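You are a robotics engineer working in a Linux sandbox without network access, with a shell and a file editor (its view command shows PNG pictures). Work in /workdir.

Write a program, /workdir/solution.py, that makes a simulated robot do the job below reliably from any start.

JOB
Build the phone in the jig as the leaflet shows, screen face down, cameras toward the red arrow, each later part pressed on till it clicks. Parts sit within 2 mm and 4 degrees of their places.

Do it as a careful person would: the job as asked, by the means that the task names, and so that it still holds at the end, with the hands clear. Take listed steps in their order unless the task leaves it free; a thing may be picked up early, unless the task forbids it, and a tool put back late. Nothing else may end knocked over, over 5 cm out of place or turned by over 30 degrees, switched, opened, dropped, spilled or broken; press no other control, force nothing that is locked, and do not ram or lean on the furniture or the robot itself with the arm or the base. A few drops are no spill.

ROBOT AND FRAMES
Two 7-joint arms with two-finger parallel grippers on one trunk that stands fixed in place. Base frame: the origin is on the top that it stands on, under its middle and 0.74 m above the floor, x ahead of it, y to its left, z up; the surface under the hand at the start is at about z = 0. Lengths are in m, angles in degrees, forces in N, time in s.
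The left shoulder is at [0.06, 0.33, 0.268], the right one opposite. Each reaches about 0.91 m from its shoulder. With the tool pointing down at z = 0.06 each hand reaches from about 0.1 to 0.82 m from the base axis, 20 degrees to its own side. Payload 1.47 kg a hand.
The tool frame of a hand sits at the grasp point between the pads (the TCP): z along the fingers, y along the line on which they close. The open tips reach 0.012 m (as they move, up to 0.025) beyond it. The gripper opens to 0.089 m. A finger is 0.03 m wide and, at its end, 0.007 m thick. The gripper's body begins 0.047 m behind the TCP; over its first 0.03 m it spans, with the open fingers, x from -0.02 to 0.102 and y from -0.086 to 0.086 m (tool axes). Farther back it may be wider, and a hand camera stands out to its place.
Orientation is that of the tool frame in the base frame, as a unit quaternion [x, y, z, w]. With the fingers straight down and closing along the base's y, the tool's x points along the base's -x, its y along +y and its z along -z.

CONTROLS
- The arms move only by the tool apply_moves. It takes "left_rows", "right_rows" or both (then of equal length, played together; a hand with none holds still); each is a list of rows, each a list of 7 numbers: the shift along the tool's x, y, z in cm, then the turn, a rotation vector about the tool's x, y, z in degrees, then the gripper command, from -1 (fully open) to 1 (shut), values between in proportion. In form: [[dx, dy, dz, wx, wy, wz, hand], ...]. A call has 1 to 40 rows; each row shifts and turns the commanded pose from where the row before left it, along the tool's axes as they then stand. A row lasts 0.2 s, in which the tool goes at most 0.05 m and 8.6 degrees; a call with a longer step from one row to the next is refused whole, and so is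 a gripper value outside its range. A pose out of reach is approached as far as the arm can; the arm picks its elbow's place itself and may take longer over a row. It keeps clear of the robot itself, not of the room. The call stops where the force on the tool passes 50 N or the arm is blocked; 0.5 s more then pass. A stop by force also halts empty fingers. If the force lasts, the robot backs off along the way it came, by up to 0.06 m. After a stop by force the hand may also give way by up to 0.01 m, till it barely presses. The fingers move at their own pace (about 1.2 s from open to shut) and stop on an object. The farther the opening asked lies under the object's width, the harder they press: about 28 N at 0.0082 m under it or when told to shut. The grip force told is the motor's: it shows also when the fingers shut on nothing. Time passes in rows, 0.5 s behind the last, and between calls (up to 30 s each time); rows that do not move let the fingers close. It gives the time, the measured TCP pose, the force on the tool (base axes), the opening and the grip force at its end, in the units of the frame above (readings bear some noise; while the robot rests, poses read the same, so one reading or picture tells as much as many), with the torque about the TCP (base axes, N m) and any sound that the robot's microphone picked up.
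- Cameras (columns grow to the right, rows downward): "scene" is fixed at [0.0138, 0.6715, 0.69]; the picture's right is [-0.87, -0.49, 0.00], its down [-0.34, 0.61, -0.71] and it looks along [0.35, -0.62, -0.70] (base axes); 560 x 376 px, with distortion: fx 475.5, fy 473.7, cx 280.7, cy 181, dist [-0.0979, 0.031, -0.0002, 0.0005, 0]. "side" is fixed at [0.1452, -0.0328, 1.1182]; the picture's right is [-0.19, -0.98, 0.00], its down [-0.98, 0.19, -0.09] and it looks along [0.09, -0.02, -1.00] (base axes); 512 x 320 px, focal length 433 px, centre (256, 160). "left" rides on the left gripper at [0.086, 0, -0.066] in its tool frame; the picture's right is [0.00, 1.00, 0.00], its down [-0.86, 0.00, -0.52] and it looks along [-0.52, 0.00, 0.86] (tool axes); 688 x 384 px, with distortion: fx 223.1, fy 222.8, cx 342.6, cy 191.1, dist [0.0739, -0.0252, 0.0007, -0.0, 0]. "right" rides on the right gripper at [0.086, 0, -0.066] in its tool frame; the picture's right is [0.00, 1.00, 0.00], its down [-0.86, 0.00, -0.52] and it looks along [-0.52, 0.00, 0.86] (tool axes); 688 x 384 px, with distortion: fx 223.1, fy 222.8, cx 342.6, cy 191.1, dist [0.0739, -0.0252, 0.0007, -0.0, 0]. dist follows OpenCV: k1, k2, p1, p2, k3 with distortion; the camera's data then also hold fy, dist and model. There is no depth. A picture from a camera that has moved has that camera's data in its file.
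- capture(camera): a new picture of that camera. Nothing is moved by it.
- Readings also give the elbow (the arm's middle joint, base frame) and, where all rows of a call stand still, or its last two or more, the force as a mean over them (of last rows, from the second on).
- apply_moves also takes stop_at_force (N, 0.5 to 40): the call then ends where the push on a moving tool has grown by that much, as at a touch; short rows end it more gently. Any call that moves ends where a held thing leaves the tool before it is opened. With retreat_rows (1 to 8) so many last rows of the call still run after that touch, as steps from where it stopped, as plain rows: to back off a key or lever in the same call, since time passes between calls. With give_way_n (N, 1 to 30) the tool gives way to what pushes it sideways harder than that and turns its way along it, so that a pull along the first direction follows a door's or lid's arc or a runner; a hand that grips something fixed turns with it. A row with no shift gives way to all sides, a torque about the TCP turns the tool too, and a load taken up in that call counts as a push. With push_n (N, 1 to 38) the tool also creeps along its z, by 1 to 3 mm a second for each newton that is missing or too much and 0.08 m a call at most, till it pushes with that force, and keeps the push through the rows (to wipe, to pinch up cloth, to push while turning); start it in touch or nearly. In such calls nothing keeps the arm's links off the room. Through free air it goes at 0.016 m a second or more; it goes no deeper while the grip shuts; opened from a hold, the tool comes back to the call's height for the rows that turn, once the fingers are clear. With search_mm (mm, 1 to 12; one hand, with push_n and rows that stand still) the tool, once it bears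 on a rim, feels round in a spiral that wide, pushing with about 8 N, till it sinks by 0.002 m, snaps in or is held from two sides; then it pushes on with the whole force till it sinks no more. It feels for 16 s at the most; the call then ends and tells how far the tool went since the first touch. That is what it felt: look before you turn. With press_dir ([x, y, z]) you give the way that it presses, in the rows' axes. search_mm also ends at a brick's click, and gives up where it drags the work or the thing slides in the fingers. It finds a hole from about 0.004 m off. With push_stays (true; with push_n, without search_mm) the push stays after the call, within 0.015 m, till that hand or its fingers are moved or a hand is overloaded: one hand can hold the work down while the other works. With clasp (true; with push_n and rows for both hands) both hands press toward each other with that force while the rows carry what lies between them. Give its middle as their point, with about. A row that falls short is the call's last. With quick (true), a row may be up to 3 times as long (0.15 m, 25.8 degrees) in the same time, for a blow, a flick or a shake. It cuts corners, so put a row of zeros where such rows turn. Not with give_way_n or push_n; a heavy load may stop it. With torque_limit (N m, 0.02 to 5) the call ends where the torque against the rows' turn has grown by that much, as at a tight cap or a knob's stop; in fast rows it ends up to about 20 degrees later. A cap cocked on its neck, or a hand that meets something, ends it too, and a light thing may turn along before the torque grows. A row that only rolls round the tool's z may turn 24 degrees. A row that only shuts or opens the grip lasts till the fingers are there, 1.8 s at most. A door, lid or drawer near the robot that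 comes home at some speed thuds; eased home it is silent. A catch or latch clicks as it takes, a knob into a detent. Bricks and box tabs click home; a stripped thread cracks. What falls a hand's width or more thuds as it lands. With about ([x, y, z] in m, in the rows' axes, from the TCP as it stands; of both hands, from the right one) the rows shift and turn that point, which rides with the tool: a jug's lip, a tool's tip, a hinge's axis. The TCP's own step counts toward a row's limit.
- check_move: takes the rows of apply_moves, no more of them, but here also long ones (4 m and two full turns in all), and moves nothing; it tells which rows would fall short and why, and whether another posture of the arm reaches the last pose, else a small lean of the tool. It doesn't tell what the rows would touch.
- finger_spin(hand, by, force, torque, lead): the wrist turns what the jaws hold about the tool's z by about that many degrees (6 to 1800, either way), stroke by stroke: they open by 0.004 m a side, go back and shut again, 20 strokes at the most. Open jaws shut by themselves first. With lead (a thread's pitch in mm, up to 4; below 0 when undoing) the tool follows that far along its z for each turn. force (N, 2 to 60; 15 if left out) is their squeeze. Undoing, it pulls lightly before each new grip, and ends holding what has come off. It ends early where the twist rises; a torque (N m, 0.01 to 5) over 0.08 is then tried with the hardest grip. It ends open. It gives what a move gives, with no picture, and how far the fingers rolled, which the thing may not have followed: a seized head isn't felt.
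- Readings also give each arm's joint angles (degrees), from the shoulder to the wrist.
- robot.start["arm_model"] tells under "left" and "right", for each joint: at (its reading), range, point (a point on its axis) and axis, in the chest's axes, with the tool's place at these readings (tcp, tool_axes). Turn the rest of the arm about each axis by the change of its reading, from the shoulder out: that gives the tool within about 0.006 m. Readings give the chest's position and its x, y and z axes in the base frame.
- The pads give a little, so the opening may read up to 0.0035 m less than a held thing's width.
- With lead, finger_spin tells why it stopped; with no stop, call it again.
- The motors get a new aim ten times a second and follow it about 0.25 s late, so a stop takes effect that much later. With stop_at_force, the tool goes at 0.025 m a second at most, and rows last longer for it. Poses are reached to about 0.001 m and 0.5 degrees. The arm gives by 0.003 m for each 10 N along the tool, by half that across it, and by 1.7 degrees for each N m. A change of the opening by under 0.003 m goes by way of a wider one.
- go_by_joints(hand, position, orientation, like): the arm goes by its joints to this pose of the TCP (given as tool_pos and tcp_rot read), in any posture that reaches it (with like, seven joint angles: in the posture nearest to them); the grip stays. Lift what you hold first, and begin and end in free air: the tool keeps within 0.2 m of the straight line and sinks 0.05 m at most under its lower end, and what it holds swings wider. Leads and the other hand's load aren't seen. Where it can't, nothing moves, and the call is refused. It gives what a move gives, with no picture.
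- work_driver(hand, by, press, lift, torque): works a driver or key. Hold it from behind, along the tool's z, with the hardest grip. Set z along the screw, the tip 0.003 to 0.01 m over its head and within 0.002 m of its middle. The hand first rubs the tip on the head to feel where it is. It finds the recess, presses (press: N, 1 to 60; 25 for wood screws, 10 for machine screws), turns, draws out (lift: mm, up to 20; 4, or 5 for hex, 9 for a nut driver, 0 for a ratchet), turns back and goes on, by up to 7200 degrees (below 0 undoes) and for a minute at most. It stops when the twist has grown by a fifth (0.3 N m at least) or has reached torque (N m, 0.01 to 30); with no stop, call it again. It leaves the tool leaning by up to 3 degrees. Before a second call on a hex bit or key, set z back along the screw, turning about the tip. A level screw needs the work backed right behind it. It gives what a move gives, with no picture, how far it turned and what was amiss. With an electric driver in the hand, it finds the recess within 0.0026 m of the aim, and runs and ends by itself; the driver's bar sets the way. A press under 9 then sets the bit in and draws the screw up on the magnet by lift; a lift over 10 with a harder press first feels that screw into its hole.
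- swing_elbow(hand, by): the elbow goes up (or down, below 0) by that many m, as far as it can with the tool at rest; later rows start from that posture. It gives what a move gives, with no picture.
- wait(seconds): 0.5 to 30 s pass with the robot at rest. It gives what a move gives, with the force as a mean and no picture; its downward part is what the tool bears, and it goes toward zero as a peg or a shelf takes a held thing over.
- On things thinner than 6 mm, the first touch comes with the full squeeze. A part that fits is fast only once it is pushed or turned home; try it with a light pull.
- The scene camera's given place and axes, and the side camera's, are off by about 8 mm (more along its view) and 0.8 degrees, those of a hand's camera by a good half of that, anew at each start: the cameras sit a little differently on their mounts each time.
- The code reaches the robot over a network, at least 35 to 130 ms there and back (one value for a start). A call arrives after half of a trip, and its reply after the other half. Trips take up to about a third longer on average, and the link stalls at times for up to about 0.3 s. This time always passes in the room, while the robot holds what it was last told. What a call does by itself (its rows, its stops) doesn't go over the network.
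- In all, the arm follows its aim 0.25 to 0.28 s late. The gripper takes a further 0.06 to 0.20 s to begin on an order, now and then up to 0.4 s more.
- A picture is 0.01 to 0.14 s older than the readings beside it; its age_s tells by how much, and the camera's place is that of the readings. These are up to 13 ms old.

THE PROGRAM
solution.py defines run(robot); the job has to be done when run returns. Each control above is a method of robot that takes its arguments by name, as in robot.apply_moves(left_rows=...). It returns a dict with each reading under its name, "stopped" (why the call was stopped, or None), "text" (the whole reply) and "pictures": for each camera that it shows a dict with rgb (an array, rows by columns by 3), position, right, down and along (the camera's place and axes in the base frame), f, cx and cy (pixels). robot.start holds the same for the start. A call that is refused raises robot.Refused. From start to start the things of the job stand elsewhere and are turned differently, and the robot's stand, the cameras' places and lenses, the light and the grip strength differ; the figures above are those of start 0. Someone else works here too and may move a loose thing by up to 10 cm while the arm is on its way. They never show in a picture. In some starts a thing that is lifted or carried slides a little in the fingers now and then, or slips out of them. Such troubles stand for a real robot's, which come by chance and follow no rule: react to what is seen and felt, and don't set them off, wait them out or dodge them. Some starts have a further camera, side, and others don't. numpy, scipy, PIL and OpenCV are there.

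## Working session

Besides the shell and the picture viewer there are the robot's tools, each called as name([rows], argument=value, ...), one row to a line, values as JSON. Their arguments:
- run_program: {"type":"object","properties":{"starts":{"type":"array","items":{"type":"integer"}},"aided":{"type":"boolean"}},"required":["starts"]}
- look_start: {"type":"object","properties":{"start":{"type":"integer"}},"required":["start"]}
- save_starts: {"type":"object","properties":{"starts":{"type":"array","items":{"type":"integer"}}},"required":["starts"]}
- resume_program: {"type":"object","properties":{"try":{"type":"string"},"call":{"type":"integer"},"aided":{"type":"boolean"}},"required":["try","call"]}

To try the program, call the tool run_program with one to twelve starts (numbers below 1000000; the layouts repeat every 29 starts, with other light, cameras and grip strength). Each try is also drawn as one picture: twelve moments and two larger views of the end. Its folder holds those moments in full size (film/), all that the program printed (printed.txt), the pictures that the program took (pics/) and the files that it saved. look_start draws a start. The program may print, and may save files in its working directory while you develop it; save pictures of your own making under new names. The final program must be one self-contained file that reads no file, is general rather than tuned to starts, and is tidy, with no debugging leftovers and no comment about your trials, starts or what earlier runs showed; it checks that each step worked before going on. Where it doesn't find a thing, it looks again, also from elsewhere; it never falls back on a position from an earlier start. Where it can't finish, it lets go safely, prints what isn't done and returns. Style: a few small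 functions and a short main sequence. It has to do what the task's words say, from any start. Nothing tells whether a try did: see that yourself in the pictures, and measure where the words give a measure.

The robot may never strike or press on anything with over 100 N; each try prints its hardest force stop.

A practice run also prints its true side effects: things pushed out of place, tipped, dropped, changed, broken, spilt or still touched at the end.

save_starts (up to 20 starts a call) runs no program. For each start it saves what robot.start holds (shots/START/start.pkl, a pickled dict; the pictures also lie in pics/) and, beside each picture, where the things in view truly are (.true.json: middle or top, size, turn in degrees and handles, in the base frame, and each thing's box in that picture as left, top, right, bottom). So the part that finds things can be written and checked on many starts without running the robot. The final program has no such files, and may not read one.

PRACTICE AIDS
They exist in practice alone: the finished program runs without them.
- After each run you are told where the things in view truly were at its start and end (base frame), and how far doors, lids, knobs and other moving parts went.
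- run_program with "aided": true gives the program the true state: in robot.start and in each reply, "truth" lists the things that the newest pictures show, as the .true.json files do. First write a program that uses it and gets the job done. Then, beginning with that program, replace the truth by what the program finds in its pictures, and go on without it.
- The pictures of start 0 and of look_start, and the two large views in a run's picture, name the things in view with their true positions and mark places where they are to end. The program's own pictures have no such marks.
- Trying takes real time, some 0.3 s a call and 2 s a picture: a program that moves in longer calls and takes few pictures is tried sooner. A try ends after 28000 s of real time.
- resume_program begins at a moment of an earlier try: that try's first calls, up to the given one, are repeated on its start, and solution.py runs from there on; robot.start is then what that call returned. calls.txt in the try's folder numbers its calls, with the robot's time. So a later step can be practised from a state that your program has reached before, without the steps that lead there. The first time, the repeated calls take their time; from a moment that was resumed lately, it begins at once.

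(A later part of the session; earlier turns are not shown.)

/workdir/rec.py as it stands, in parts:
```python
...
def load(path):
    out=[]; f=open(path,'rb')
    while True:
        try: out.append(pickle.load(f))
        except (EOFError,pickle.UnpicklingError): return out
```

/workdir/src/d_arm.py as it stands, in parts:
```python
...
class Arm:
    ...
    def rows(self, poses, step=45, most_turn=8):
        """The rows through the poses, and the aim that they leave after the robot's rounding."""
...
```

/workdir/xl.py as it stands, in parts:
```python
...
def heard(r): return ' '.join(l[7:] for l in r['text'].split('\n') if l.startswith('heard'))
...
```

```bash
cd /workdir && cat off.py; cat runs/022_start13/log.txt | cut -c1-220 | head -230
```

```text
import rec,sys,numpy as np,devlib,cv2,glob,json,pickle,time
from main import *
np.set_printoptions(suppress=True,linewidth=220,precision=2)
class Fake:
    def __init__(s,start): s.start=start
def replay(run):
    R=rec.load(f'/workdir/runs/{run}/rec.pkl'); fk=Fake(R[0][2]); arms={h:Arm(fk,h,None) for h in ('left','right')}; V=[]; truth={}
    for i,(n,k,r) in enumerate(R):
        if isinstance(r,dict) and 'left_tool_pos' in r:
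            for a in arms.values(): a.read(r)
        if isinstance(r,dict):
            for t in r.get('truth',[]) or []: truth={**truth,t['name']:t}
        if n=='capture':
            v=View(rec.unpack(r)['pictures'][k['camera']],arms[k['camera']]); v.call=i; v.truth=truth; v.tag=k.get('tag'); V.append(v)
    return arms,V,R
def top(v,x0,y0,nx,ny,mm,z=0):
    X,Y=np.meshgrid(x0+np.arange(nx)*mm,y0+np.arange(ny)[::-1]*mm); uv=v.project(np.stack([X,Y,X*0+z],-1)).astype(np.float32)
    return cv2.remap(v.rgb,uv[...,0],uv[...,1],cv2.INTER_CUBIC)
def crop(v,P,r,size=110):
    d=P-v.T[:3,3]; D=np.linalg.norm(d); d/=D; x=v.T[:3,0]-d*(v.T[:3,0]@d); x/=np.linalg.norm(x); y=np.cross(d,x)
    g=np.linspace(-r,r,size); Q=P+g[None,:,None]*x+g[:,None,None]*y
    uv=v.project(Q).astype(np.float32); return cv2.remap(v.rgb,uv[...,0],uv[...,1],cv2.INTER_CUBIC)
def tagged(run):
    arms,V,R=replay(run); tags=pickle.load(open(f'/workdir/runs/{run}/tags.pkl','rb'))
    for v,t in zip(V,tags): v.tag=t
    return arms,V
def calibrated(run):
    arms,V=tagged(run)
    for h,(T,X,b) in pickle.load(open(f'/workdir/runs/{run}/cal.pkl','rb')).items(): arms[h].jig,arms[h].mount,arms[h].blur=T,X,b
    for a in arms.values():
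        ps=[Patch(JIG.model,v,a.jig,2) for v in V if v.tag=='jig' and v.arm is a]; [p.compare(inv(p.view.T)@a.jig) for p in ps]
        c=np.median([p.colours[JIG.model.shades.index(('cream',2,True))-1] for p in ps],0); c=c/[1,.98,.87]; a.cast=c/c.mean()
    return arms,V
def overlay(p,scale=3):
    im=np.zeros_like(p.image); im[p.edges]=p.errors
    return cv2.resize(np.hstack([p.image,p.shares@p.colours,128+3*im]).clip(0,255).astype(np.uint8),None,fx=scale,fy=scale,interpolation=cv2.INTER_NEAREST)
def tpose(t):
    T=pose(*(np.array(t['centre'][:2])*1000),t['foot_top_z'][0]*1000,t['yaw']); return T
def rect(v,T,half,res,z):
    xs=(np.arange(int(2*half[0]*res))+.5)/res-half[0]; ys=half[1]-(np.arange(int(2*half[1]*res))+.5)/res
    X,Y=np.meshgrid(xs,ys); uv=v.project(apply(T,np.stack([X,Y,X*0+z],-1))).astype(np.float32)
    return devlib.ticks(cv2.remap(v.rgb,uv[...,0],uv[...,1],cv2.INTER_CUBIC),half,res)
25/6 jig 0.67 [310.9 20.6 2.9] -91.43
41/11 calibrated right 5 [312.9 29.9 0.0] -89.80 [-3.4 -0.3 -2.4] 1.10 [0.73 0.79 0.82 0.76 0.85]
59/16 calibrated left 5 [312.9 29.9 -0.0] -90.09 [0.4 1.4 7.9] 0.60 [0.84 0.88 0.88 0.82 0.88]
118/34 survey 18 0
118/34 == saved 0 cpu 111
124/36 examined touch screen 2 0.79 [268.3 -165.6 14.2] -82.78 0.00 T[ 269 -166   14] y-83.0 t0 z[13 16]
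125/36 plan touch screen right 3.20 lean 30 0 headings 97.22 90.20 True 0
128/37 before grip 0.69 0.92 [268.2 -165.7 14.3] T[ 269 -166   14] y-83.0 t0 z[13 16]
134/37 gripped [0.0 -0.2 0.4] 57.90 13.50 [-0.1 -0.7 3.1]
138/38 in hand 0.45 [0.1 -0.5 0.5] [0.2 -0.3 0.1] T[313  30  29] y-90.0 t0 z[28 31]
143/38 touch [-0.3 0.2 2.7] []
144/38 search [-0.5 -0.1 -0.0] [] stopped in row 3 (right hand): it sank and bears again, or is held from two sides; the com 57.90
149/39 check 0.43 [-0.1 -0.4 0.0] 0.26 [] T[313  30  15] y-90.0 t0 z[14 17]
149/39 == saved 1 cpu 119
157/41 examined phone chassis 2 0.70 [357.6 -154.5 14.6] -82.77 0.00 T[ 358 -155   15] y-83.0 t0 z[13 16]
158/41 plan phone chassis right 1.06 lean 30 0 headings 97.23 90.20 True 0
161/42 before grip 0.59 0.81 [357.5 -154.4 14.7] T[ 358 -155   15] y-83.0 t0 z[13 16]
174/42 gripped [-0.1 0.3 -0.6] 54.20 12.90 [-0.1 0.3 0.2]
178/43 in hand 0.51 [-0.1 -0.6 -0.0] [-0.4 -0.6 -0.1] T[314  31  33] y-90.0 t0 z[31 34]
187/43 touch [-0.4 -0.3 1.4] []
188/43 search [-0.0 -1.2 1.5] [] None 54.20
195/43 press [0.7 0.5 -0.4] []
196/43 press 3 [0.7 0.6 -1.6] [snap]
200/44 check 0.39 [-0.5 -0.7 0.0] -0.98 [snap] T[313  30  18] y-91.0 t0 z[17 20]
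200/44 == saved 2 cpu 128
209/46 examined selfie camera 2 0.70 [84.5 131.8 2.8] 20.38 0.00 T[ 85 132   2] y-160.0 t0 z[0 5]
210/46 plan selfie camera left 0.98 lean 30 0 headings 20.38 -0.09 True 0
213/47 before grip 0.79 0.71 [84.5 131.7 2.8] T[ 85 132   2] y-160.0 t0 z[0 5]
226/47 gripped [0.3 -0.7 -0.8] 7.90 22.20 [0.1 0.4 -0.2]
231/48 in hand 0.74 [0.2 -0.1 0.0] [0.0 -0.4 0.1] T[297  84  37] y178.0 t0 z[34 39]
237/48 touch [1.1 0.5 1.1] [snap]
242/49 check 0.48 [0.8 0.1 0.0] -1.57 [snap] T[298  83  20] y178.0 t0 z[18 23]
242/49 == saved 3 cpu 131
252/51 examined earpiece 2 0.66 [215.4 -20.8 2.1] 91.88 0.00 T[216 -20   2] y91.0 t0 z[0 4]
253/51 plan earpiece right 0.65 lean 30 0 headings 1.88 0.20 True 0
256/52 before grip 0.36 0.52 [215.4 -20.8 2.1] T[216 -20   2] y91.0 t0 z[0 4]
264/52 gripped [-0.5 -0.6 0.4] 8.00 22.70 [-0.3 -0.4 0.5]
268/53 in hand 0.78 [0.6 -0.0 -0.0] [-0.2 0.0 0.3] T[311  84  37] y90.0 t1 z[35 40]
274/53 touch [0.2 -1.4 0.5] [snap]
279/54 check 0.41 [0.5 -0.7 -0.0] -0.30 [snap] T[314  83  20] y90.0 t0 z[18 22]
279/54 == saved 4 cpu 134
293/56 examined headphone socket 2 0.71 [285.7 309.3 15.1] -88.27 0.00 T[286 309  16] y-89.0 t0 z[13 18]
294/56 plan headphone socket left 4.07 lean 30 0 headings 1.73 -0.09 True 0
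298/57 before grip 0.83 0.73 [285.7 309.3 15.1] T[286 309  16] y-89.0 t0 z[13 18]
310/57 gripped [-0.3 0.6 0.3] 9.70 17.10 [0.1 0.2 0.5]
314/58 in hand 0.62 [0.0 0.0 0.2] [1.1 0.1 -0.4] T[331  83  36] y-91.0 t0 z[34 39]
324/58 touch [-0.4 0.9 0.5] [snap]
329/59 check 0.79 [-0.1 0.5 0.0] 0.35 [snap] T[330  83  21] y-91.0 t0 z[18 23]
329/59 == saved 5 cpu 139
336/61 examined port board 2 0.60 [344.3 194.6 14.3] -88.80 0.00 T[344 195  15] y-89.0 t0 z[13 18]
337/61 plan port board left 1.37 lean 30 0 headings -88.80 -90.09 True 0
341/62 before grip 0.54 0.54 [344.3 194.6 14.4] T[344 195  15] y-89.0 t0 z[13 18]
349/62 gripped [-0.1 -0.1 0.8] 8.90 20.50 [-0.4 -0.6 0.3]
353/63 in hand 0.58 [0.8 -0.2 0.0] [0.0 0.4 -0.1] T[313 -20  38] y-90.0 t0 z[35 40]
360/63 touch [0.2 -0.4 0.3] [snap]
365/64 check 0.59 [-0.8 -0.9 0.0] 0.74 [snap] T[312 -18  20] y-90.0 t0 z[18 23]
365/64 == saved 6 cpu 143
371/66 examined vibration motor 2 0.65 [140.2 47.9 1.4] 28.06 0.00 T[140  48   2] y66.0 t0 z[0 4]
372/66 plan vibration motor left 0.49 lean 30 0 headings -1.94 -0.09 True 0
375/67 before grip 0.73 0.61 [140.2 47.9 1.4] T[140  48   2] y66.0 t0 z[0 4]
387/67 gripped [-0.2 -0.4 0.3] 9.10 20.70 [0.1 0.5 -0.2]
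391/68 in hand 0.65 [-0.0 -0.1 0.0] [0.1 0.1 -0.0] T[296 -17  39] y66.0 t1 z[37 41]
394/68 touch [-0.2 0.1 0.2] [snap]
399/69 check 0.60 [-0.7 0.8 0.0] 0.09 [snap] T[295 -18  20] y66.0 t0 z[18 22]
399/69 == saved 7 cpu 148
410/71 examined loudspeaker 2 0.72 [378.8 -23.2 2.6] 69.84 0.00 T[379 -23   2] y-110.0 t0 z[0 5]
411/71 plan loudspeaker right 1.12 lean 30 0 headings 159.84 0.20 True 0
414/72 before grip 0.68 0.67 [378.8 -23.2 2.7] T[379 -23   2] y-110.0 t0 z[0 5]
430/72 gripped [0.2 0.1 0.3] 18.10 15.70 [0.6 -0.1 -0.4]
434/73 in hand 0.54 [-0.6 0.1 -0.1] [-0.8 -0.2 0.3] T[331 -20  36] y90.0 t0 z[34 39]
444/73 touch [-0.5 -0.7 1.9] []
445/73 search [-0.4 -0.8 0.6] [snap] stopped in row 3 (right hand): it sank and bears again, or is held from two sides; the com 18.10
450/74 check 0.64 [-0.8 -0.5 0.0] -0.15 [snap] T[330 -18  20] y90.0 t0 z[18 23]
450/74 == saved 8 cpu 153
457/76 examined mainboard 2 0.40 [283.8 -282.1 14.9] -82.67 0.00 T[ 283 -282   15] y-83.0 t0 z[13 17]
460/77 examined mainboard 3 0.35 [283.7 -282.2 14.6] -82.66 0.00 T[ 283 -282   15] y-83.0 t0 z[13 17]
472/81 examined mainboard 2 0.09 [373.0 -269.5 17.1] -82.75 0.00 T[ 283 -282   15] y-83.0 t0 z[13 17]
478/83 examined mainboard 2 0.41 [284.0 -282.0 14.1] -82.64 0.00 T[ 283 -282   15] y-83.0 t0 z[13 17]
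481/84 examined mainboard 3 0.36 [283.9 -282.4 14.1] -82.67 0.00 T[ 283 -282   15] y-83.0 t0 z[13 17]
482/84 plan mainboard right 2.53 lean 30 0 headings 97.33 90.20 True 0
485/85 before grip 0.08 0.24 [283.9 -282.4 14.2] T[ 283 -282   15] y-83.0 t0 z[13 17]
485/85 TROUBLE the part is no longer there
493/87 examined mainboard 2 0.36 [283.4 -281.5 14.7] -82.64 0.00 T[ 283 -282   15] y-83.0 t0 z[13 17]
496/88 examined mainboard 3 0.40 [283.2 -281.5 14.3] -82.70 0.00 T[ 283 -282   15] y-83.0 t0 z[13 17]
509/92 examined mainboard 2 0.06 [373.4 -269.2 17.1] -81.48 5.90 T[ 283 -282   15] y-83.0 t0 z[13 17]
515/94 examined mainboard 2 0.46 [282.9 -282.1 15.4] -82.84 0.00 T[ 283 -282   15] y-83.0 t0 z[13 17]
518/95 examined mainboard 3 0.44 [282.9 -282.0 15.0] -82.87 0.00 T[ 283 -282   15] y-83.0 t0 z[13 17]
519/95 plan mainboard right 1.89 lean 18 0 headings -82.87 -89.80 True 0
522/96 before grip 0.28 0.37 [283.0 -282.0 15.1] T[ 283 -282   15] y-83.0 t0 z[13 17]
528/96 gripped [0.3 -0.5 -0.2] 47.90 13.60 [-0.8 -0.3 0.8]
532/97 in hand 0.41 [0.1 0.9 -0.1] [-0.8 -0.6 -0.0] T[312  60  35] y-90.0 t0 z[34 37]
534/97 touch [0.1 -0.4 1.3] []
535/97 search [-0.1 0.2 0.2] [snap] stopped in row 3 (right hand): it sank and bears again, or is held from two sides; the com 47.90
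540/98 check 0.30 [-0.4 1.3 0.0] -0.16 [snap] T[314  59  20] y-90.0 t0 z[18 22]
540/98 == saved 9 cpu 239
549/100 examined zoom camera 2 0.63 [316.0 140.3 2.3] -4.03 0.00 T[316 140   2] y-94.0 t0 z[0 4]
550/100 plan zoom camera left 0.79 lean 30 0 headings -4.03 -90.09 True 0
553/101 before grip 0.66 0.61 [316.0 140.3 2.3] T[316 140   2] y-94.0 t0 z[0 4]
561/101 gripped [-0.7 -0.1 -0.3] 10.70 15.50 [-0.2 0.3 0.4]
566/102 in hand 0.65 [0.0 -0.2 0.0] [-0.0 -0.1 0.0] T[328  50  38] y180.0 t1 z[36 41]
576/102 touch [-0.1 0.2 0.3] [snap]
581/103 check 0.22 [-0.6 0.6 0.0] 2.45 [snap] T[328  51  23] y180.0 t0 z[20 25]
581/103 == saved 10 cpu 243
588/105 examined wide camera 2 0.78 [125.3 232.5 1.8] 72.64 0.00 T[125 233   2] y162.0 t0 z[0 4]
593/105 plan wide camera left 1.78 lean 45 0 headings -17.36 -90.09 True 2
597/106 before grip 0.81 0.77 [125.3 232.5 1.9] T[125 233   2] y162.0 t0 z[0 4]
610/106 gripped [0.1 -0.2 0.4] 12.80 15.10 [0.1 -0.6 -0.3]
615/107 in hand 0.77 [-0.4 -0.1 0.0] [0.5 -0.0 -0.1] T[328  67  40] y90.0 t1 z[38 43]
619/107 touch [0.4 0.4 -0.3] [snap]
624/108 check 0.79 [0.6 -0.8 -0.0] -1.30 [snap pop] T[329  66  24] y88.0 t0 z[22 26]
624/108 == saved 11 cpu 246
630/110 examined card reader 2 0.73 [453.8 312.9 14.1] 91.23 0.00 T[454 313  15] y-89.0 t0 z[13 16]
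631/110 plan card reader left 1.52 lean 30 0 headings -88.77 -90.09 True 0
634/111 before grip 0.64 0.70 [453.8 312.9 14.1] T[454 313  15] y-89.0 t0 z[13 16]
640/111 gripped [-0.1 -0.1 0.2] 11.00 14.60 [-0.8 -0.2 -0.1]
644/112 in hand 0.60 [0.0 0.2 0.0] [0.0 -0.1 0.1] T[295  58  38] y-90.0 t0 z[36 39]
646/112 touch [-0.0 0.2 0.1] [snap snap]
651/113 check 0.55 [0.5 -0.3 -0.0] -0.13 [snap snap] T[297  60  22] y-90.0 t0 z[20 24]
651/113 == saved 12 cpu 250
657/115 examined chip shield 2 0.79 [400.3 195.8 14.4] 91.32 0.00 T[400 196  15] y-89.0 t0 z[13 16]
658/115 plan chip shield left 4.62 lean 18 0 headings -178.68 -0.09 True 0
661/116 before grip 0.81 0.77 [400.3 195.8 14.4] T[400 196  15] y-89.0 t0 z[13 16]
668/116 gripped [0.3 0.6 -0.1] 26.60 12.80 [-0.3 0.5 0.1]
672/117 in hand 0.80 [0.2 0.3 -0.0] [-0.4 -0.1 0.2] T[311  58  37] y90.0 t1 z[35 39]
675/117 touch [-0.1 0.4 0.3] [snap]
680/118 check 0.72 [0.5 1.0 0.0] 2.25 [snap pop] T[311  59  23] y92.0 t0 z[22 25]
680/118 == saved 13 cpu 253
690/120 examined pouch battery 2 0.58 [373.0 -271.5 15.1] -82.85 0.00 T[ 373 -271   16] y-83.0 t0 z[13 19]
691/120 plan pouch battery right 0.55 lean 30 0 headings 97.15 90.20 True 0
694/121 before grip 0.38 0.59 [372.8 -271.3 15.3] T[ 373 -271   16] y-83.0 t0 z[13 19]
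701/121 gripped [-0.7 -0.1 -0.2] 48.10 16.50 [-0.6 0.8 0.2]
706/122 in hand 0.05 [2.0 0.3 0.1] [0.1 -0.5 0.1] T[312  18  35] y-90.0 t0 z[33 38]
710/122 touch [0.1 -0.8 1.3] []
711/122 search [0.1 -0.4 0.0] [snap] stopped in row 3 (right hand): it sank and bears again, or is held from two sides; the com 48.10
716/123 check 0.57 [-0.5 -1.0 0.0] -0.13 [snap] T[312  18  21] y-90.0 t0 z[18 24]
716/123 == saved 14 cpu 260
727/125 examined speaker cover 2 0.99 [249.7 67.1 5.9] 133.52 6.67 T[250  67   6] y-46.0 t7 z[ 0 12]
728/125 plan speaker cover left 2.63 lean 30 0 headings -46.48 -90.09 True 0
731/126 before grip 0.72 1.18 [249.7 67.1 5.9] T[250  67   6] y-46.0 t7 z[ 0 12]
743/126 gripped [0.3 -0.1 0.5] 53.00 16.30 [-0.9 -0.2 -0.1]
747/127 in hand 0.65 [-0.1 0.2 0.0] [-0.2 -0.2 -0.1] T[312 -19  40] y-90.0 t1 z[37 43]
753/127 touch [0.5 0.5 -0.3] [snap]
758/128 check 0.63 [0.4 0.8 -0.0] -0.49 [snap] T[312 -18  21] y-90.0 t0 z[18 24]
758/128 == saved 15 cpu 264
768/130 examined board cover 2 0.83 [606.8 -269.7 4.1] -176.57 0.00 T[ 607 -270    4] y-177.0 t0 z[0 7]
771/130 plan board cover right 14.51 lean 45 0 headings -176.57 -89.80 True 1
774/131 before grip 0.56 0.81 [606.9 -269.8 4.0] T[ 607 -270    4] y-177.0 t0 z[0 7]
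781/131 gripped [-0.3 0.1 0.0] 53.50 16.50 [-0.2 -0.5 -0.1]
785/132 in hand 0.55 [-0.5 0.6 -0.7] [0.7 0.0 -0.1] T[313  68  42] y-90.0 t0 z[38 46]
791/132 touch [0.0 0.1 1.5] []
792/132 search [-0.2 0.6 -0.1] [snap] stopped in row 3 (right hand): it sank and bears again, or is held from two sides; the com 53.50
797/133 check 0.34 [-0.2 1.1 0.0] -0.51 [snap] T[313  66  22] y-90.0 t0 z[18 25]
797/133 == saved 16 cpu 271
808/135 examined back shell 2 0.84 [437.2 97.8 5.6] -21.10 0.00 T[437  98   6] y-21.0 t0 z[ 0 11]
815/135 plan back shell left 7.17 lean 30 0 headings 158.90 89.91 True 3
818/136 before grip 0.19 0.76 [437.3 97.9 6.0] T[437  98   6] y-21.0 t0 z[ 0 11]
825/136 gripped [-0.2 0.1 0.1] 58.10 16.20 [-0.2 0.1 0.6]
829/137 in hand -0.01 [0.4 -0.0 0.4] [0.8 2.6 0.4] T[314  31  42] y-90.0 t0 z[36 47]
832/137 touch [0.0 -0.5 1.7] []
833/137 search [-0.3 -0.1 0.8] [snap] stopped in row 3 (left hand): it sank and bears again, or is held from two sides; the comm 58.10
838/138 check 0.16 [-0.1 0.0 0.0] -0.22 [snap] T[313  30  22] y-90.0 t0 z[17 28]
838/138 == saved 17 cpu 279
845/140 examined camera bezel 2 0.70 [455.1 255.2 15.0] 91.25 0.00 T[455 255  15] y-89.0 t0 z[13 17]
846/140 plan camera bezel left 1.07 lean 30 0 headings 91.25 -90.09 True 0
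849/141 before grip 0.88 0.91 [455.0 255.2 15.1] T[455 255  15] y-89.0 t0 z[13 17]
855/141 gripped [0.3 -0.4 0.1] 20.10 16.10 [0.4 0.5 0.4]
859/142 in hand 0.75 [0.2 -0.2 -0.0] [-0.1 -0.2 0.2] T[328  58  45] y90.0 t1 z[43 47]
865/142 touch [0.2 -0.0 0.5] []
866/142 search [-0.4 0.1 -0.4] [snap] stopped in row 3 (left hand): it sank and bears again, or is held from two sides; the comm 20.10
871/143 check 0.83 [-0.1 0.1 -0.0] 0.16 [snap] T[328  59  29] y90.0 t0 z[27 31]
871/143 == saved 18 cpu 283
```

```bash
cd /workdir && export OMP_NUM_THREADS=1 OPENBLAS_NUM_THREADS=1 && cat > show.py <<'E'
import rec,sys,re
R=rec.load(f'/workdir/runs/{sys.argv[1]}/rec.pkl')
side=sys.argv[2]
for rng in sys.argv[3:]:
    a,b=map(int,rng.split('-'))
    for i in range(a,min(b+1,len(R))):
        n,k,r=R[i]
        k=dict(k); rows=k.pop('left_rows',None) or k.pop('right_rows',None)
        t=r['text'] if isinstance(r,dict) else r
        if isinstance(r,dict) and 'left_tool_pos' in r:
            print(i,n,k,(len(rows),rows[0],rows[-1]) if rows else '', '\n    t',r['time'],r[side+'_tool_pos'],r[side+'_force'],r[side+'_torque'],'w',r[side+'_grip_width'],r[side+'_gripper_force'],r['stopped'],re.findall('^heard.*',t,re.M))
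        else: print(i,n,k,len(rows or []),t[:600])
    print()
E
python show.py 022_start13 left 616-624 672-680 644-651 572-580
```

```text
616 apply_moves {} (3, [-0.44, 0.0, 0.44, -0.0, 0.0, 0.0, 0.8265765765765766], [0.0, 0.0, 0.0, -0.0, 0.0, 0.0, 0.8265765765765766]) 
    t 1015.4 [0.328, 0.0598, 0.0556] [-0.1, -0.1, 0.2] [0.02, -0.01, 0.02] w 0.0128 15.3 None []
617 apply_moves {} (2, [-0.04, -0.01, -0.0, -0.0, 0.0, 0.0, 0.8265765765765766], [-0.0, 0.0, -0.0, -0.0, 0.0, 0.0, 0.8265765765765766]) 
    t 1016.4 [0.3281, 0.0597, 0.0558] [-0.2, -0.2, 1.0] [0.01, 0.03, 0.0] w 0.0128 14.9 None []
618 apply_moves {} (2, [-0.04, -0.02, 0.01, -0.0, 0.0, 0.0, 0.8265765765765766], [-0.0, 0.0, 0.0, -0.0, 0.0, 0.0, 0.8265765765765766]) 
    t 1017.4 [0.3279, 0.0597, 0.0549] [-0.3, 0.4, 0.1] [0.02, 0.02, 0.01] w 0.0128 15.5 None []
619 apply_moves {'stop_at_force': 1.5} (7, [-0.06, 0.0, 0.06, -0.0, 0.0, 0.0, 0.8265765765765766], [-0.06, 0.0, 0.06, -0.0, 0.0, 0.0, 0.8265765765765766]) 
    t 1019.3 [0.3282, 0.0597, 0.0504] [0.4, 0.7, 0.1] [0.07, -0.02, 0.0] w 0.0128 14.9 stopped in row 7 (left hand): the force on the tool changed by as much as was asked; the commanded pose now lies on the row's line, as far along as the tool got ['heard: snap']
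620 apply_moves {} (2, [0.0, 0.0, 0.0, 0.0, 0.0, -0.0, 0.6216216216216216], [0.0, 0.0, 0.0, 0.0, 0.0, -0.0, 0.6216216216216216]) 
    t 1020.4 [0.328, 0.0591, 0.0507] [0.0, -0.2, 0.2] [-0.02, -0.02, 0.02] w 0.0171 0.0 None ['heard: pop']
621 apply_moves {} (2, [0.42, 0.0, -0.42, 0.0, 0.0, -0.0, 0.6216216216216216], [0.43, 0.0, -0.43, 0.0, 0.0, -0.0, 0.6216216216216216]) 
    t 1021.4 [0.328, 0.0586, 0.0633] [1.0, 0.2, 0.2] [0.01, 0.0, 0.01] w 0.0171 0.2 None []
622 apply_moves {} (2, [0.42, 0.0, -0.42, 0.0, 0.0, -0.0, -1.0], [0.64, 0.0, -0.64, 0.0, 0.0, -0.0, -1.0]) 
    t 1022.5 [0.3281, 0.0589, 0.0781] [-0.1, -0.4, -0.9] [0.02, -0.01, 0.06] w 0.0782 0.1 None []
623 apply_moves {} (2, [-0.0, -0.0, -0.0, 0.0, 0.0, -0.0, -1.0], [-0.0, -0.0, -0.0, 0.0, 0.0, -0.0, -1.0]) 
    t 1023.4 [0.3281, 0.0591, 0.0786] [-0.4, 0.1, -0.8] [0.01, -0.05, 0.0] w 0.0888 0.1 None []
624 capture {'camera': 'left'} 0 taken

672 capture {'camera': 'left'} 0 taken
673 apply_moves {} (3, [-0.18, 0.0, 0.57, -0.0, 0.0, -0.0, 0.5022522522522522], [0.0, 0.0, -0.0, -0.0, 0.0, -0.0, 0.5022522522522522]) 
    t 1081.1 [0.3038, 0.0576, 0.0527] [-0.1, -0.5, 0.0] [0.0, 0.0, -0.01] w 0.0266 13.6 None []
674 apply_moves {} (2, [-0.03, 0.09, -0.01, -0.0, -0.0, 0.0, 0.5022522522522522], [-0.0, -0.0, -0.0, -0.0, -0.0, 0.0, 0.5022522522522522]) 
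    t 1082.1 [0.3044, 0.059, 0.0529] [0.1, -0.6, 0.2] [0.0, -0.01, -0.04] w 0.0266 14.0 None []
675 apply_moves {'stop_at_force': 1.5} (5, [-0.03, 0.0, 0.1, -0.0, -0.0, 0.0, 0.5022522522522522], [-0.03, 0.0, 0.1, -0.0, -0.0, 0.0, 0.5022522522522522]) 
    t 1083.7 [0.3047, 0.0592, 0.05] [0.3, 2.1, -1.4] [0.06, -0.03, 0.0] w 0.0266 13.7 stopped in row 5 (left hand): the force on the tool changed by as much as was asked; the commanded pose now lies on the row's line, as far along as the tool got ['heard: snap']
676 apply_moves {} (2, [-0.0, 0.0, 0.0, 0.0, -0.0, 0.0, 0.31081081081081086], [-0.0, 0.0, 0.0, 0.0, -0.0, 0.0, 0.31081081081081086]) 
    t 1084.9 [0.3037, 0.0588, 0.0508] [0.5, -0.6, -0.9] [0.01, 0.04, 0.0] w 0.0303 0.0 None ['heard: pop']
677 apply_moves {} (2, [0.18, 0.0, -0.57, 0.0, -0.0, 0.0, 0.31081081081081086], [0.19, 0.0, -0.57, 0.0, -0.0, 0.0, 0.31081081081081086]) 
    t 1085.9 [0.3049, 0.0593, 0.0627] [0.1, -0.1, 0.1] [0.0, 0.0, 0.02] w 0.0303 0.2 None []
678 apply_moves {} (2, [0.18, 0.0, -0.57, 0.0, -0.0, 0.0, -1.0], [0.28, 0.0, -0.86, 0.0, -0.0, 0.0, -1.0]) 
    t 1087.4 [0.3044, 0.0598, 0.077] [0.4, 0.6, -0.7] [0.02, -0.01, -0.02] w 0.0889 0.0 None []
679 apply_moves {} (2, [0.0, 0.0, 0.0, 0.0, -0.0, 0.0, -1.0], [0.0, 0.0, 0.0, 0.0, -0.0, 0.0, -1.0]) 
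    t 1088.3 [0.3044, 0.0598, 0.077] [-0.1, -0.7, -0.4] [0.03, 0.03, -0.03] w 0.0889 0.1 None []
680 capture {'camera': 'left'} 0 taken

644 capture {'camera': 'left'} 0 taken
645 apply_moves {} (3, [-0.31, -0.0, 0.52, 0.0, 0.0, -0.0, 0.8716216216216216], [-0.0, -0.0, -0.0, 0.0, 0.0, -0.0, 0.8716216216216216]) 
    t 1046.9 [0.2965, 0.0595, 0.0543] [0.3, 0.0, -0.1] [-0.04, -0.01, 0.04] w 0.011 14.9 None []
646 apply_moves {'stop_at_force': 1.5} (5, [-0.05, 0.0, 0.09, 0.0, -0.0, 0.0, 0.8716216216216216], [-0.05, 0.0, 0.08, 0.0, -0.0, 0.0, 0.8716216216216216]) 
    t 1048.6 [0.2963, 0.0594, 0.0508] [2.5, 0.7, -0.4] [-0.02, -0.07, 0.01] w 0.011 15.4 stopped in row 5 (left hand): the force on the tool changed by as much as was asked; the commanded pose now lies on the row's line, as far along as the tool got ['heard: snap, snap']
647 apply_moves {} (2, [0.0, -0.0, 0.0, -0.0, -0.0, 0.0, 0.6621621621621622], [0.0, -0.0, 0.0, -0.0, -0.0, 0.0, 0.6621621621621622]) 
    t 1049.8 [0.2957, 0.0592, 0.0507] [-0.3, 0.8, 1.1] [-0.01, -0.02, 0.02] w 0.0149 0.1 None []
648 apply_moves {} (2, [0.3, -0.0, -0.52, -0.0, -0.0, 0.0, 0.6621621621621622], [0.31, -0.0, -0.52, -0.0, -0.0, 0.0, 0.6621621621621622]) 
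    t 1050.7 [0.2957, 0.0592, 0.0629] [0.1, -0.1, -0.1] [0.01, 0.02, -0.02] w 0.0149 0.1 None []
649 apply_moves {} (2, [0.3, -0.0, -0.52, -0.0, -0.0, 0.0, -1.0], [0.46, -0.0, -0.77, -0.0, -0.0, 0.0, -1.0]) 
    t 1052.2 [0.2957, 0.0593, 0.0789] [-1.5, -0.7, -0.3] [0.01, -0.01, 0.0] w 0.0885 0.0 None []
650 apply_moves {} (2, [0.0, -0.0, 0.0, -0.0, -0.0, 0.0, -1.0], [0.0, -0.0, 0.0, -0.0, -0.0, 0.0, -1.0]) 
    t 1053.2 [0.2957, 0.0593, 0.0788] [0.2, 0.6, -0.8] [-0.01, -0.01, 0.0] w 0.0885 0.2 None []
651 capture {'camera': 'left'} 0 taken

572 apply_moves {} (2, [-0.02, -0.03, 0.02, -0.0, 0.0, 0.0, 0.8693693693693694], [0.0, 0.0, 0.0, -0.0, 0.0, 0.0, 0.8693693693693694]) 
    t 954.2 [0.3283, 0.0519, 0.0557] [0.3, -0.4, 0.6] [-0.03, -0.01, 0.0] w 0.0107 14.8 None []
573 apply_moves {} (2, [-0.02, -0.03, 0.02, -0.0, 0.0, 0.0, 0.8693693693693694], [0.0, 0.0, -0.0, -0.0, 0.0, 0.0, 0.8693693693693694]) 
    t 955.2 [0.3271, 0.0518, 0.0557] [-0.4, -0.4, 0.5] [0.01, -0.04, -0.01] w 0.0107 15.4 None []
574 apply_moves {} (2, [-0.01, 0.04, 0.02, -0.0, 0.0, 0.0, 0.8693693693693694], [-0.0, 0.0, 0.0, -0.0, 0.0, 0.0, 0.8693693693693694]) 
    t 956.2 [0.3283, 0.0519, 0.0546] [0.6, 0.6, 0.4] [0.02, -0.02, -0.02] w 0.0107 15.1 None []
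575 apply_moves {} (2, [0.02, -0.03, -0.04, -0.0, 0.0, 0.0, 0.8693693693693694], [-0.0, 0.0, 0.0, -0.0, 0.0, 0.0, 0.8693693693693694]) 
    t 957.1 [0.3271, 0.0518, 0.0556] [-0.9, 0.5, 0.6] [0.04, -0.01, 0.0] w 0.0107 15.0 None []
576 apply_moves {'stop_at_force': 1.5} (7, [-0.05, -0.0, 0.08, -0.0, 0.0, 0.0, 0.8693693693693694], [-0.05, -0.0, 0.08, -0.0, 0.0, 0.0, 0.8693693693693694]) 
    t 958.9 [0.3278, 0.0518, 0.0512] [1.3, 0.3, -1.4] [0.02, -0.06, 0.03] w 0.0107 14.8 stopped in row 6 (left hand): the force on the tool changed by as much as was asked; the commanded pose now lies on the row's line, as far along as the tool got ['heard: snap']
577 apply_moves {} (2, [-0.0, 0.0, -0.0, 0.0, -0.0, 0.0, 0.6689189189189189], [-0.0, 0.0, -0.0, 0.0, -0.0, 0.0, 0.6689189189189189]) 
    t 960.1 [0.328, 0.0519, 0.0521] [0.0, 0.0, 0.1] [0.01, 0.0, 0.0] w 0.0141 0.2 None []
578 apply_moves {} (2, [0.3, 0.01, -0.52, 0.0, -0.0, 0.0, 0.6689189189189189], [0.29, 0.0, -0.52, 0.0, -0.0, 0.0, 0.6689189189189189]) 
    t 961.1 [0.3283, 0.0516, 0.0625] [-0.1, 0.0, 1.3] [0.01, 0.01, 0.01] w 0.0141 0.1 None []
579 apply_moves {} (2, [0.3, 0.01, -0.52, 0.0, -0.0, 0.0, -1.0], [0.44, 0.0, -0.78, 0.0, -0.0, 0.0, -1.0]) 
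    t 962.5 [0.3284, 0.0518, 0.078] [-0.7, -0.1, -0.3] [-0.01, -0.02, 0.01] w 0.0744 0.1 None []
580 apply_moves {} (2, [-0.0, 0.0, 0.0, 0.0, -0.0, 0.0, -1.0], [-0.0, 0.0, 0.0, 0.0, -0.0, 0.0, -1.0]) 
    t 963.5 [0.3284, 0.0518, 0.0779] [0.1, -0.4, 0.1] [0.0, 0.01, 0.0] w 0.0882 0.0 None []
```

```bash
cd /workdir && cat runs/022_start12/log.txt | cut -c1-200 | head -50; ls runs | tail -5; ls runs/022_start13 runs/022_start13/pics | head -40
```

```text
28/6 jig 0.69 [320.4 130.2 2.9] -91.43
45/11 calibrated right 5 [313.0 130.0 0.0] -89.88 [3.8 3.7 -2.3] 1.10 [0.79 0.72 0.84 0.71 0.83]
67/16 calibrated left 5 [312.9 130.2 0.0] -90.13 [-0.1 3.4 -1.1] 0.40 [0.79 0.76 0.85 0.74 0.82]
143/36 survey 20 5
143/36 == saved 0 cpu 118
149/38 examined touch screen 2 0.95 [282.7 -65.3 14.3] -91.58 0.01 T[283 -65  14] y-92.0 t0 z[13 16]
150/38 plan touch screen right 2.36 lean 30 0 headings 88.42 90.12 True 0
153/39 before grip 0.74 1.08 [282.6 -65.2 14.4] T[283 -65  14] y-92.0 t0 z[13 16]
159/39 gripped [-0.4 0.1 -0.0] 58.00 12.40 [-0.3 1.4 0.5]
164/40 in hand 0.54 [0.0 -0.4 0.7] [4.1 -0.7 -0.3] T[313 129  30] y-90.0 t0 z[28 31]
174/40 touch [0.4 -0.0 2.9] []
175/40 search [-0.1 -0.1 0.1] [] stopped in row 3 (right hand): it sank and bears again, or is held from two sides; the com 58.00
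180/41 check 0.50 [0.1 -0.3 0.1] 0.20 [] T[313 130  15] y-90.0 t0 z[14 17]
180/41 == saved 1 cpu 127
188/43 examined phone chassis 2 0.79 [372.8 -67.3 14.3] -91.52 0.01 T[373 -68  15] y-92.0 t0 z[13 16]
189/43 plan phone chassis right 0.82 lean 30 0 headings 88.48 90.12 True 0
193/44 before grip 0.78 1.00 [372.7 -67.3 14.4] T[373 -68  15] y-92.0 t0 z[13 16]
201/44 gripped [-0.2 0.2 0.2] 54.10 10.90 [-0.5 -0.5 -0.7]
205/45 in hand 0.52 [0.0 -0.5 0.6] [-1.1 -0.7 0.2] T[313 131  32] y-90.0 t0 z[30 34]
215/45 touch [-0.1 0.1 0.9] [snap]
220/46 check 0.41 [-0.2 -0.2 0.0] 0.00 [snap] T[313 130  18] y-90.0 t0 z[17 20]
220/46 == saved 2 cpu 136
230/48 examined selfie camera 2 0.73 [311.2 32.8 3.1] 29.74 0.00 T[311  33   2] y-151.0 t0 z[0 5]
231/48 plan selfie camera left 5.23 lean 18 0 headings 119.74 -0.13 True 0
234/49 before grip 0.72 0.72 [311.3 32.8 3.1] T[311  33   2] y-151.0 t0 z[0 5]
241/49 gripped [-0.4 0.5 -0.0] 7.90 11.20 [0.3 -0.7 0.1]
245/50 in hand 0.61 [0.3 -0.3 -0.0] [-0.0 0.0 0.0] T[294 183  35] y89.0 t2 z[32 37]
250/50 touch [-0.3 0.3 1.7] [snap]
255/51 check 0.46 [0.1 -0.1 0.0] -0.38 [snap] T[297 183  20] y89.0 t0 z[18 23]
255/51 == saved 3 cpu 139
261/53 examined earpiece 2 0.72 [128.2 242.7 2.4] 71.67 0.00 T[128 243   2] y71.0 t0 z[0 4]
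311/53 TROUBLE no grip was found for the earpiece
318/55 examined earpiece 2 0.70 [128.2 242.7 2.1] 71.14 0.00 T[128 243   2] y71.0 t0 z[0 4]
368/55 TROUBLE no grip was found for the earpiece
375/57 examined earpiece 2 0.75 [128.1 243.0 2.1] 71.93 0.00 T[128 243   2] y71.0 t0 z[0 4]
425/57 TROUBLE no grip was found for the earpiece
432/59 examined earpiece 2 0.71 [128.3 243.0 2.4] 71.40 0.00 T[128 243   2] y71.0 t0 z[0 4]
482/59 TROUBLE no grip was found for the earpiece
489/61 examined earpiece 2 0.70 [128.1 242.9 2.0] 71.37 0.00 T[128 243   2] y71.0 t0 z[0 4]
539/61 TROUBLE no grip was found for the earpiece
546/63 examined earpiece 2 0.67 [128.2 242.9 2.2] 71.74 0.00 T[128 243   2] y71.0 t0 z[0 4]
596/63 TROUBLE no grip was found for the earpiece
603/65 examined earpiece 2 0.74 [128.3 242.8 2.3] 71.29 0.00 T[128 243   2] y71.0 t0 z[0 4]
653/65 TROUBLE no grip was found for the earpiece
660/67 examined earpiece 2 0.66 [128.1 242.7 2.3] 71.25 0.00 T[128 243   2] y71.0 t0 z[0 4]
710/67 TROUBLE no grip was found for the earpiece
711/67 FAILED
Traceback (most recent call last):
  File "/workdir/dev.py", line 28, in run
    if p not in b.built: main.install(b,p); save(b,str(i+1))
021_start28
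021_start3
021_start7
022_start12
022_start13
runs/022_start13:
calls.txt
film
film.png
log.txt
pics
printed.txt
rec.pkl
solution.py
state_0.pkl
state_1.pkl
state_10.pkl
state_11.pkl
state_12.pkl
state_13.pkl
state_14.pkl
state_15.pkl
state_16.pkl
state_17.pkl
state_18.pkl
state_2.pkl
state_3.pkl
state_4.pkl
state_5.pkl
state_6.pkl
state_7.pkl
state_8.pkl
state_9.pkl

runs/022_start13/pics:
000_left.json
000_left.png
000_right.json
000_right.png
000_scene.json
000_scene.png
000_side.json
000_side.png
008_left.json
008_left.png
```

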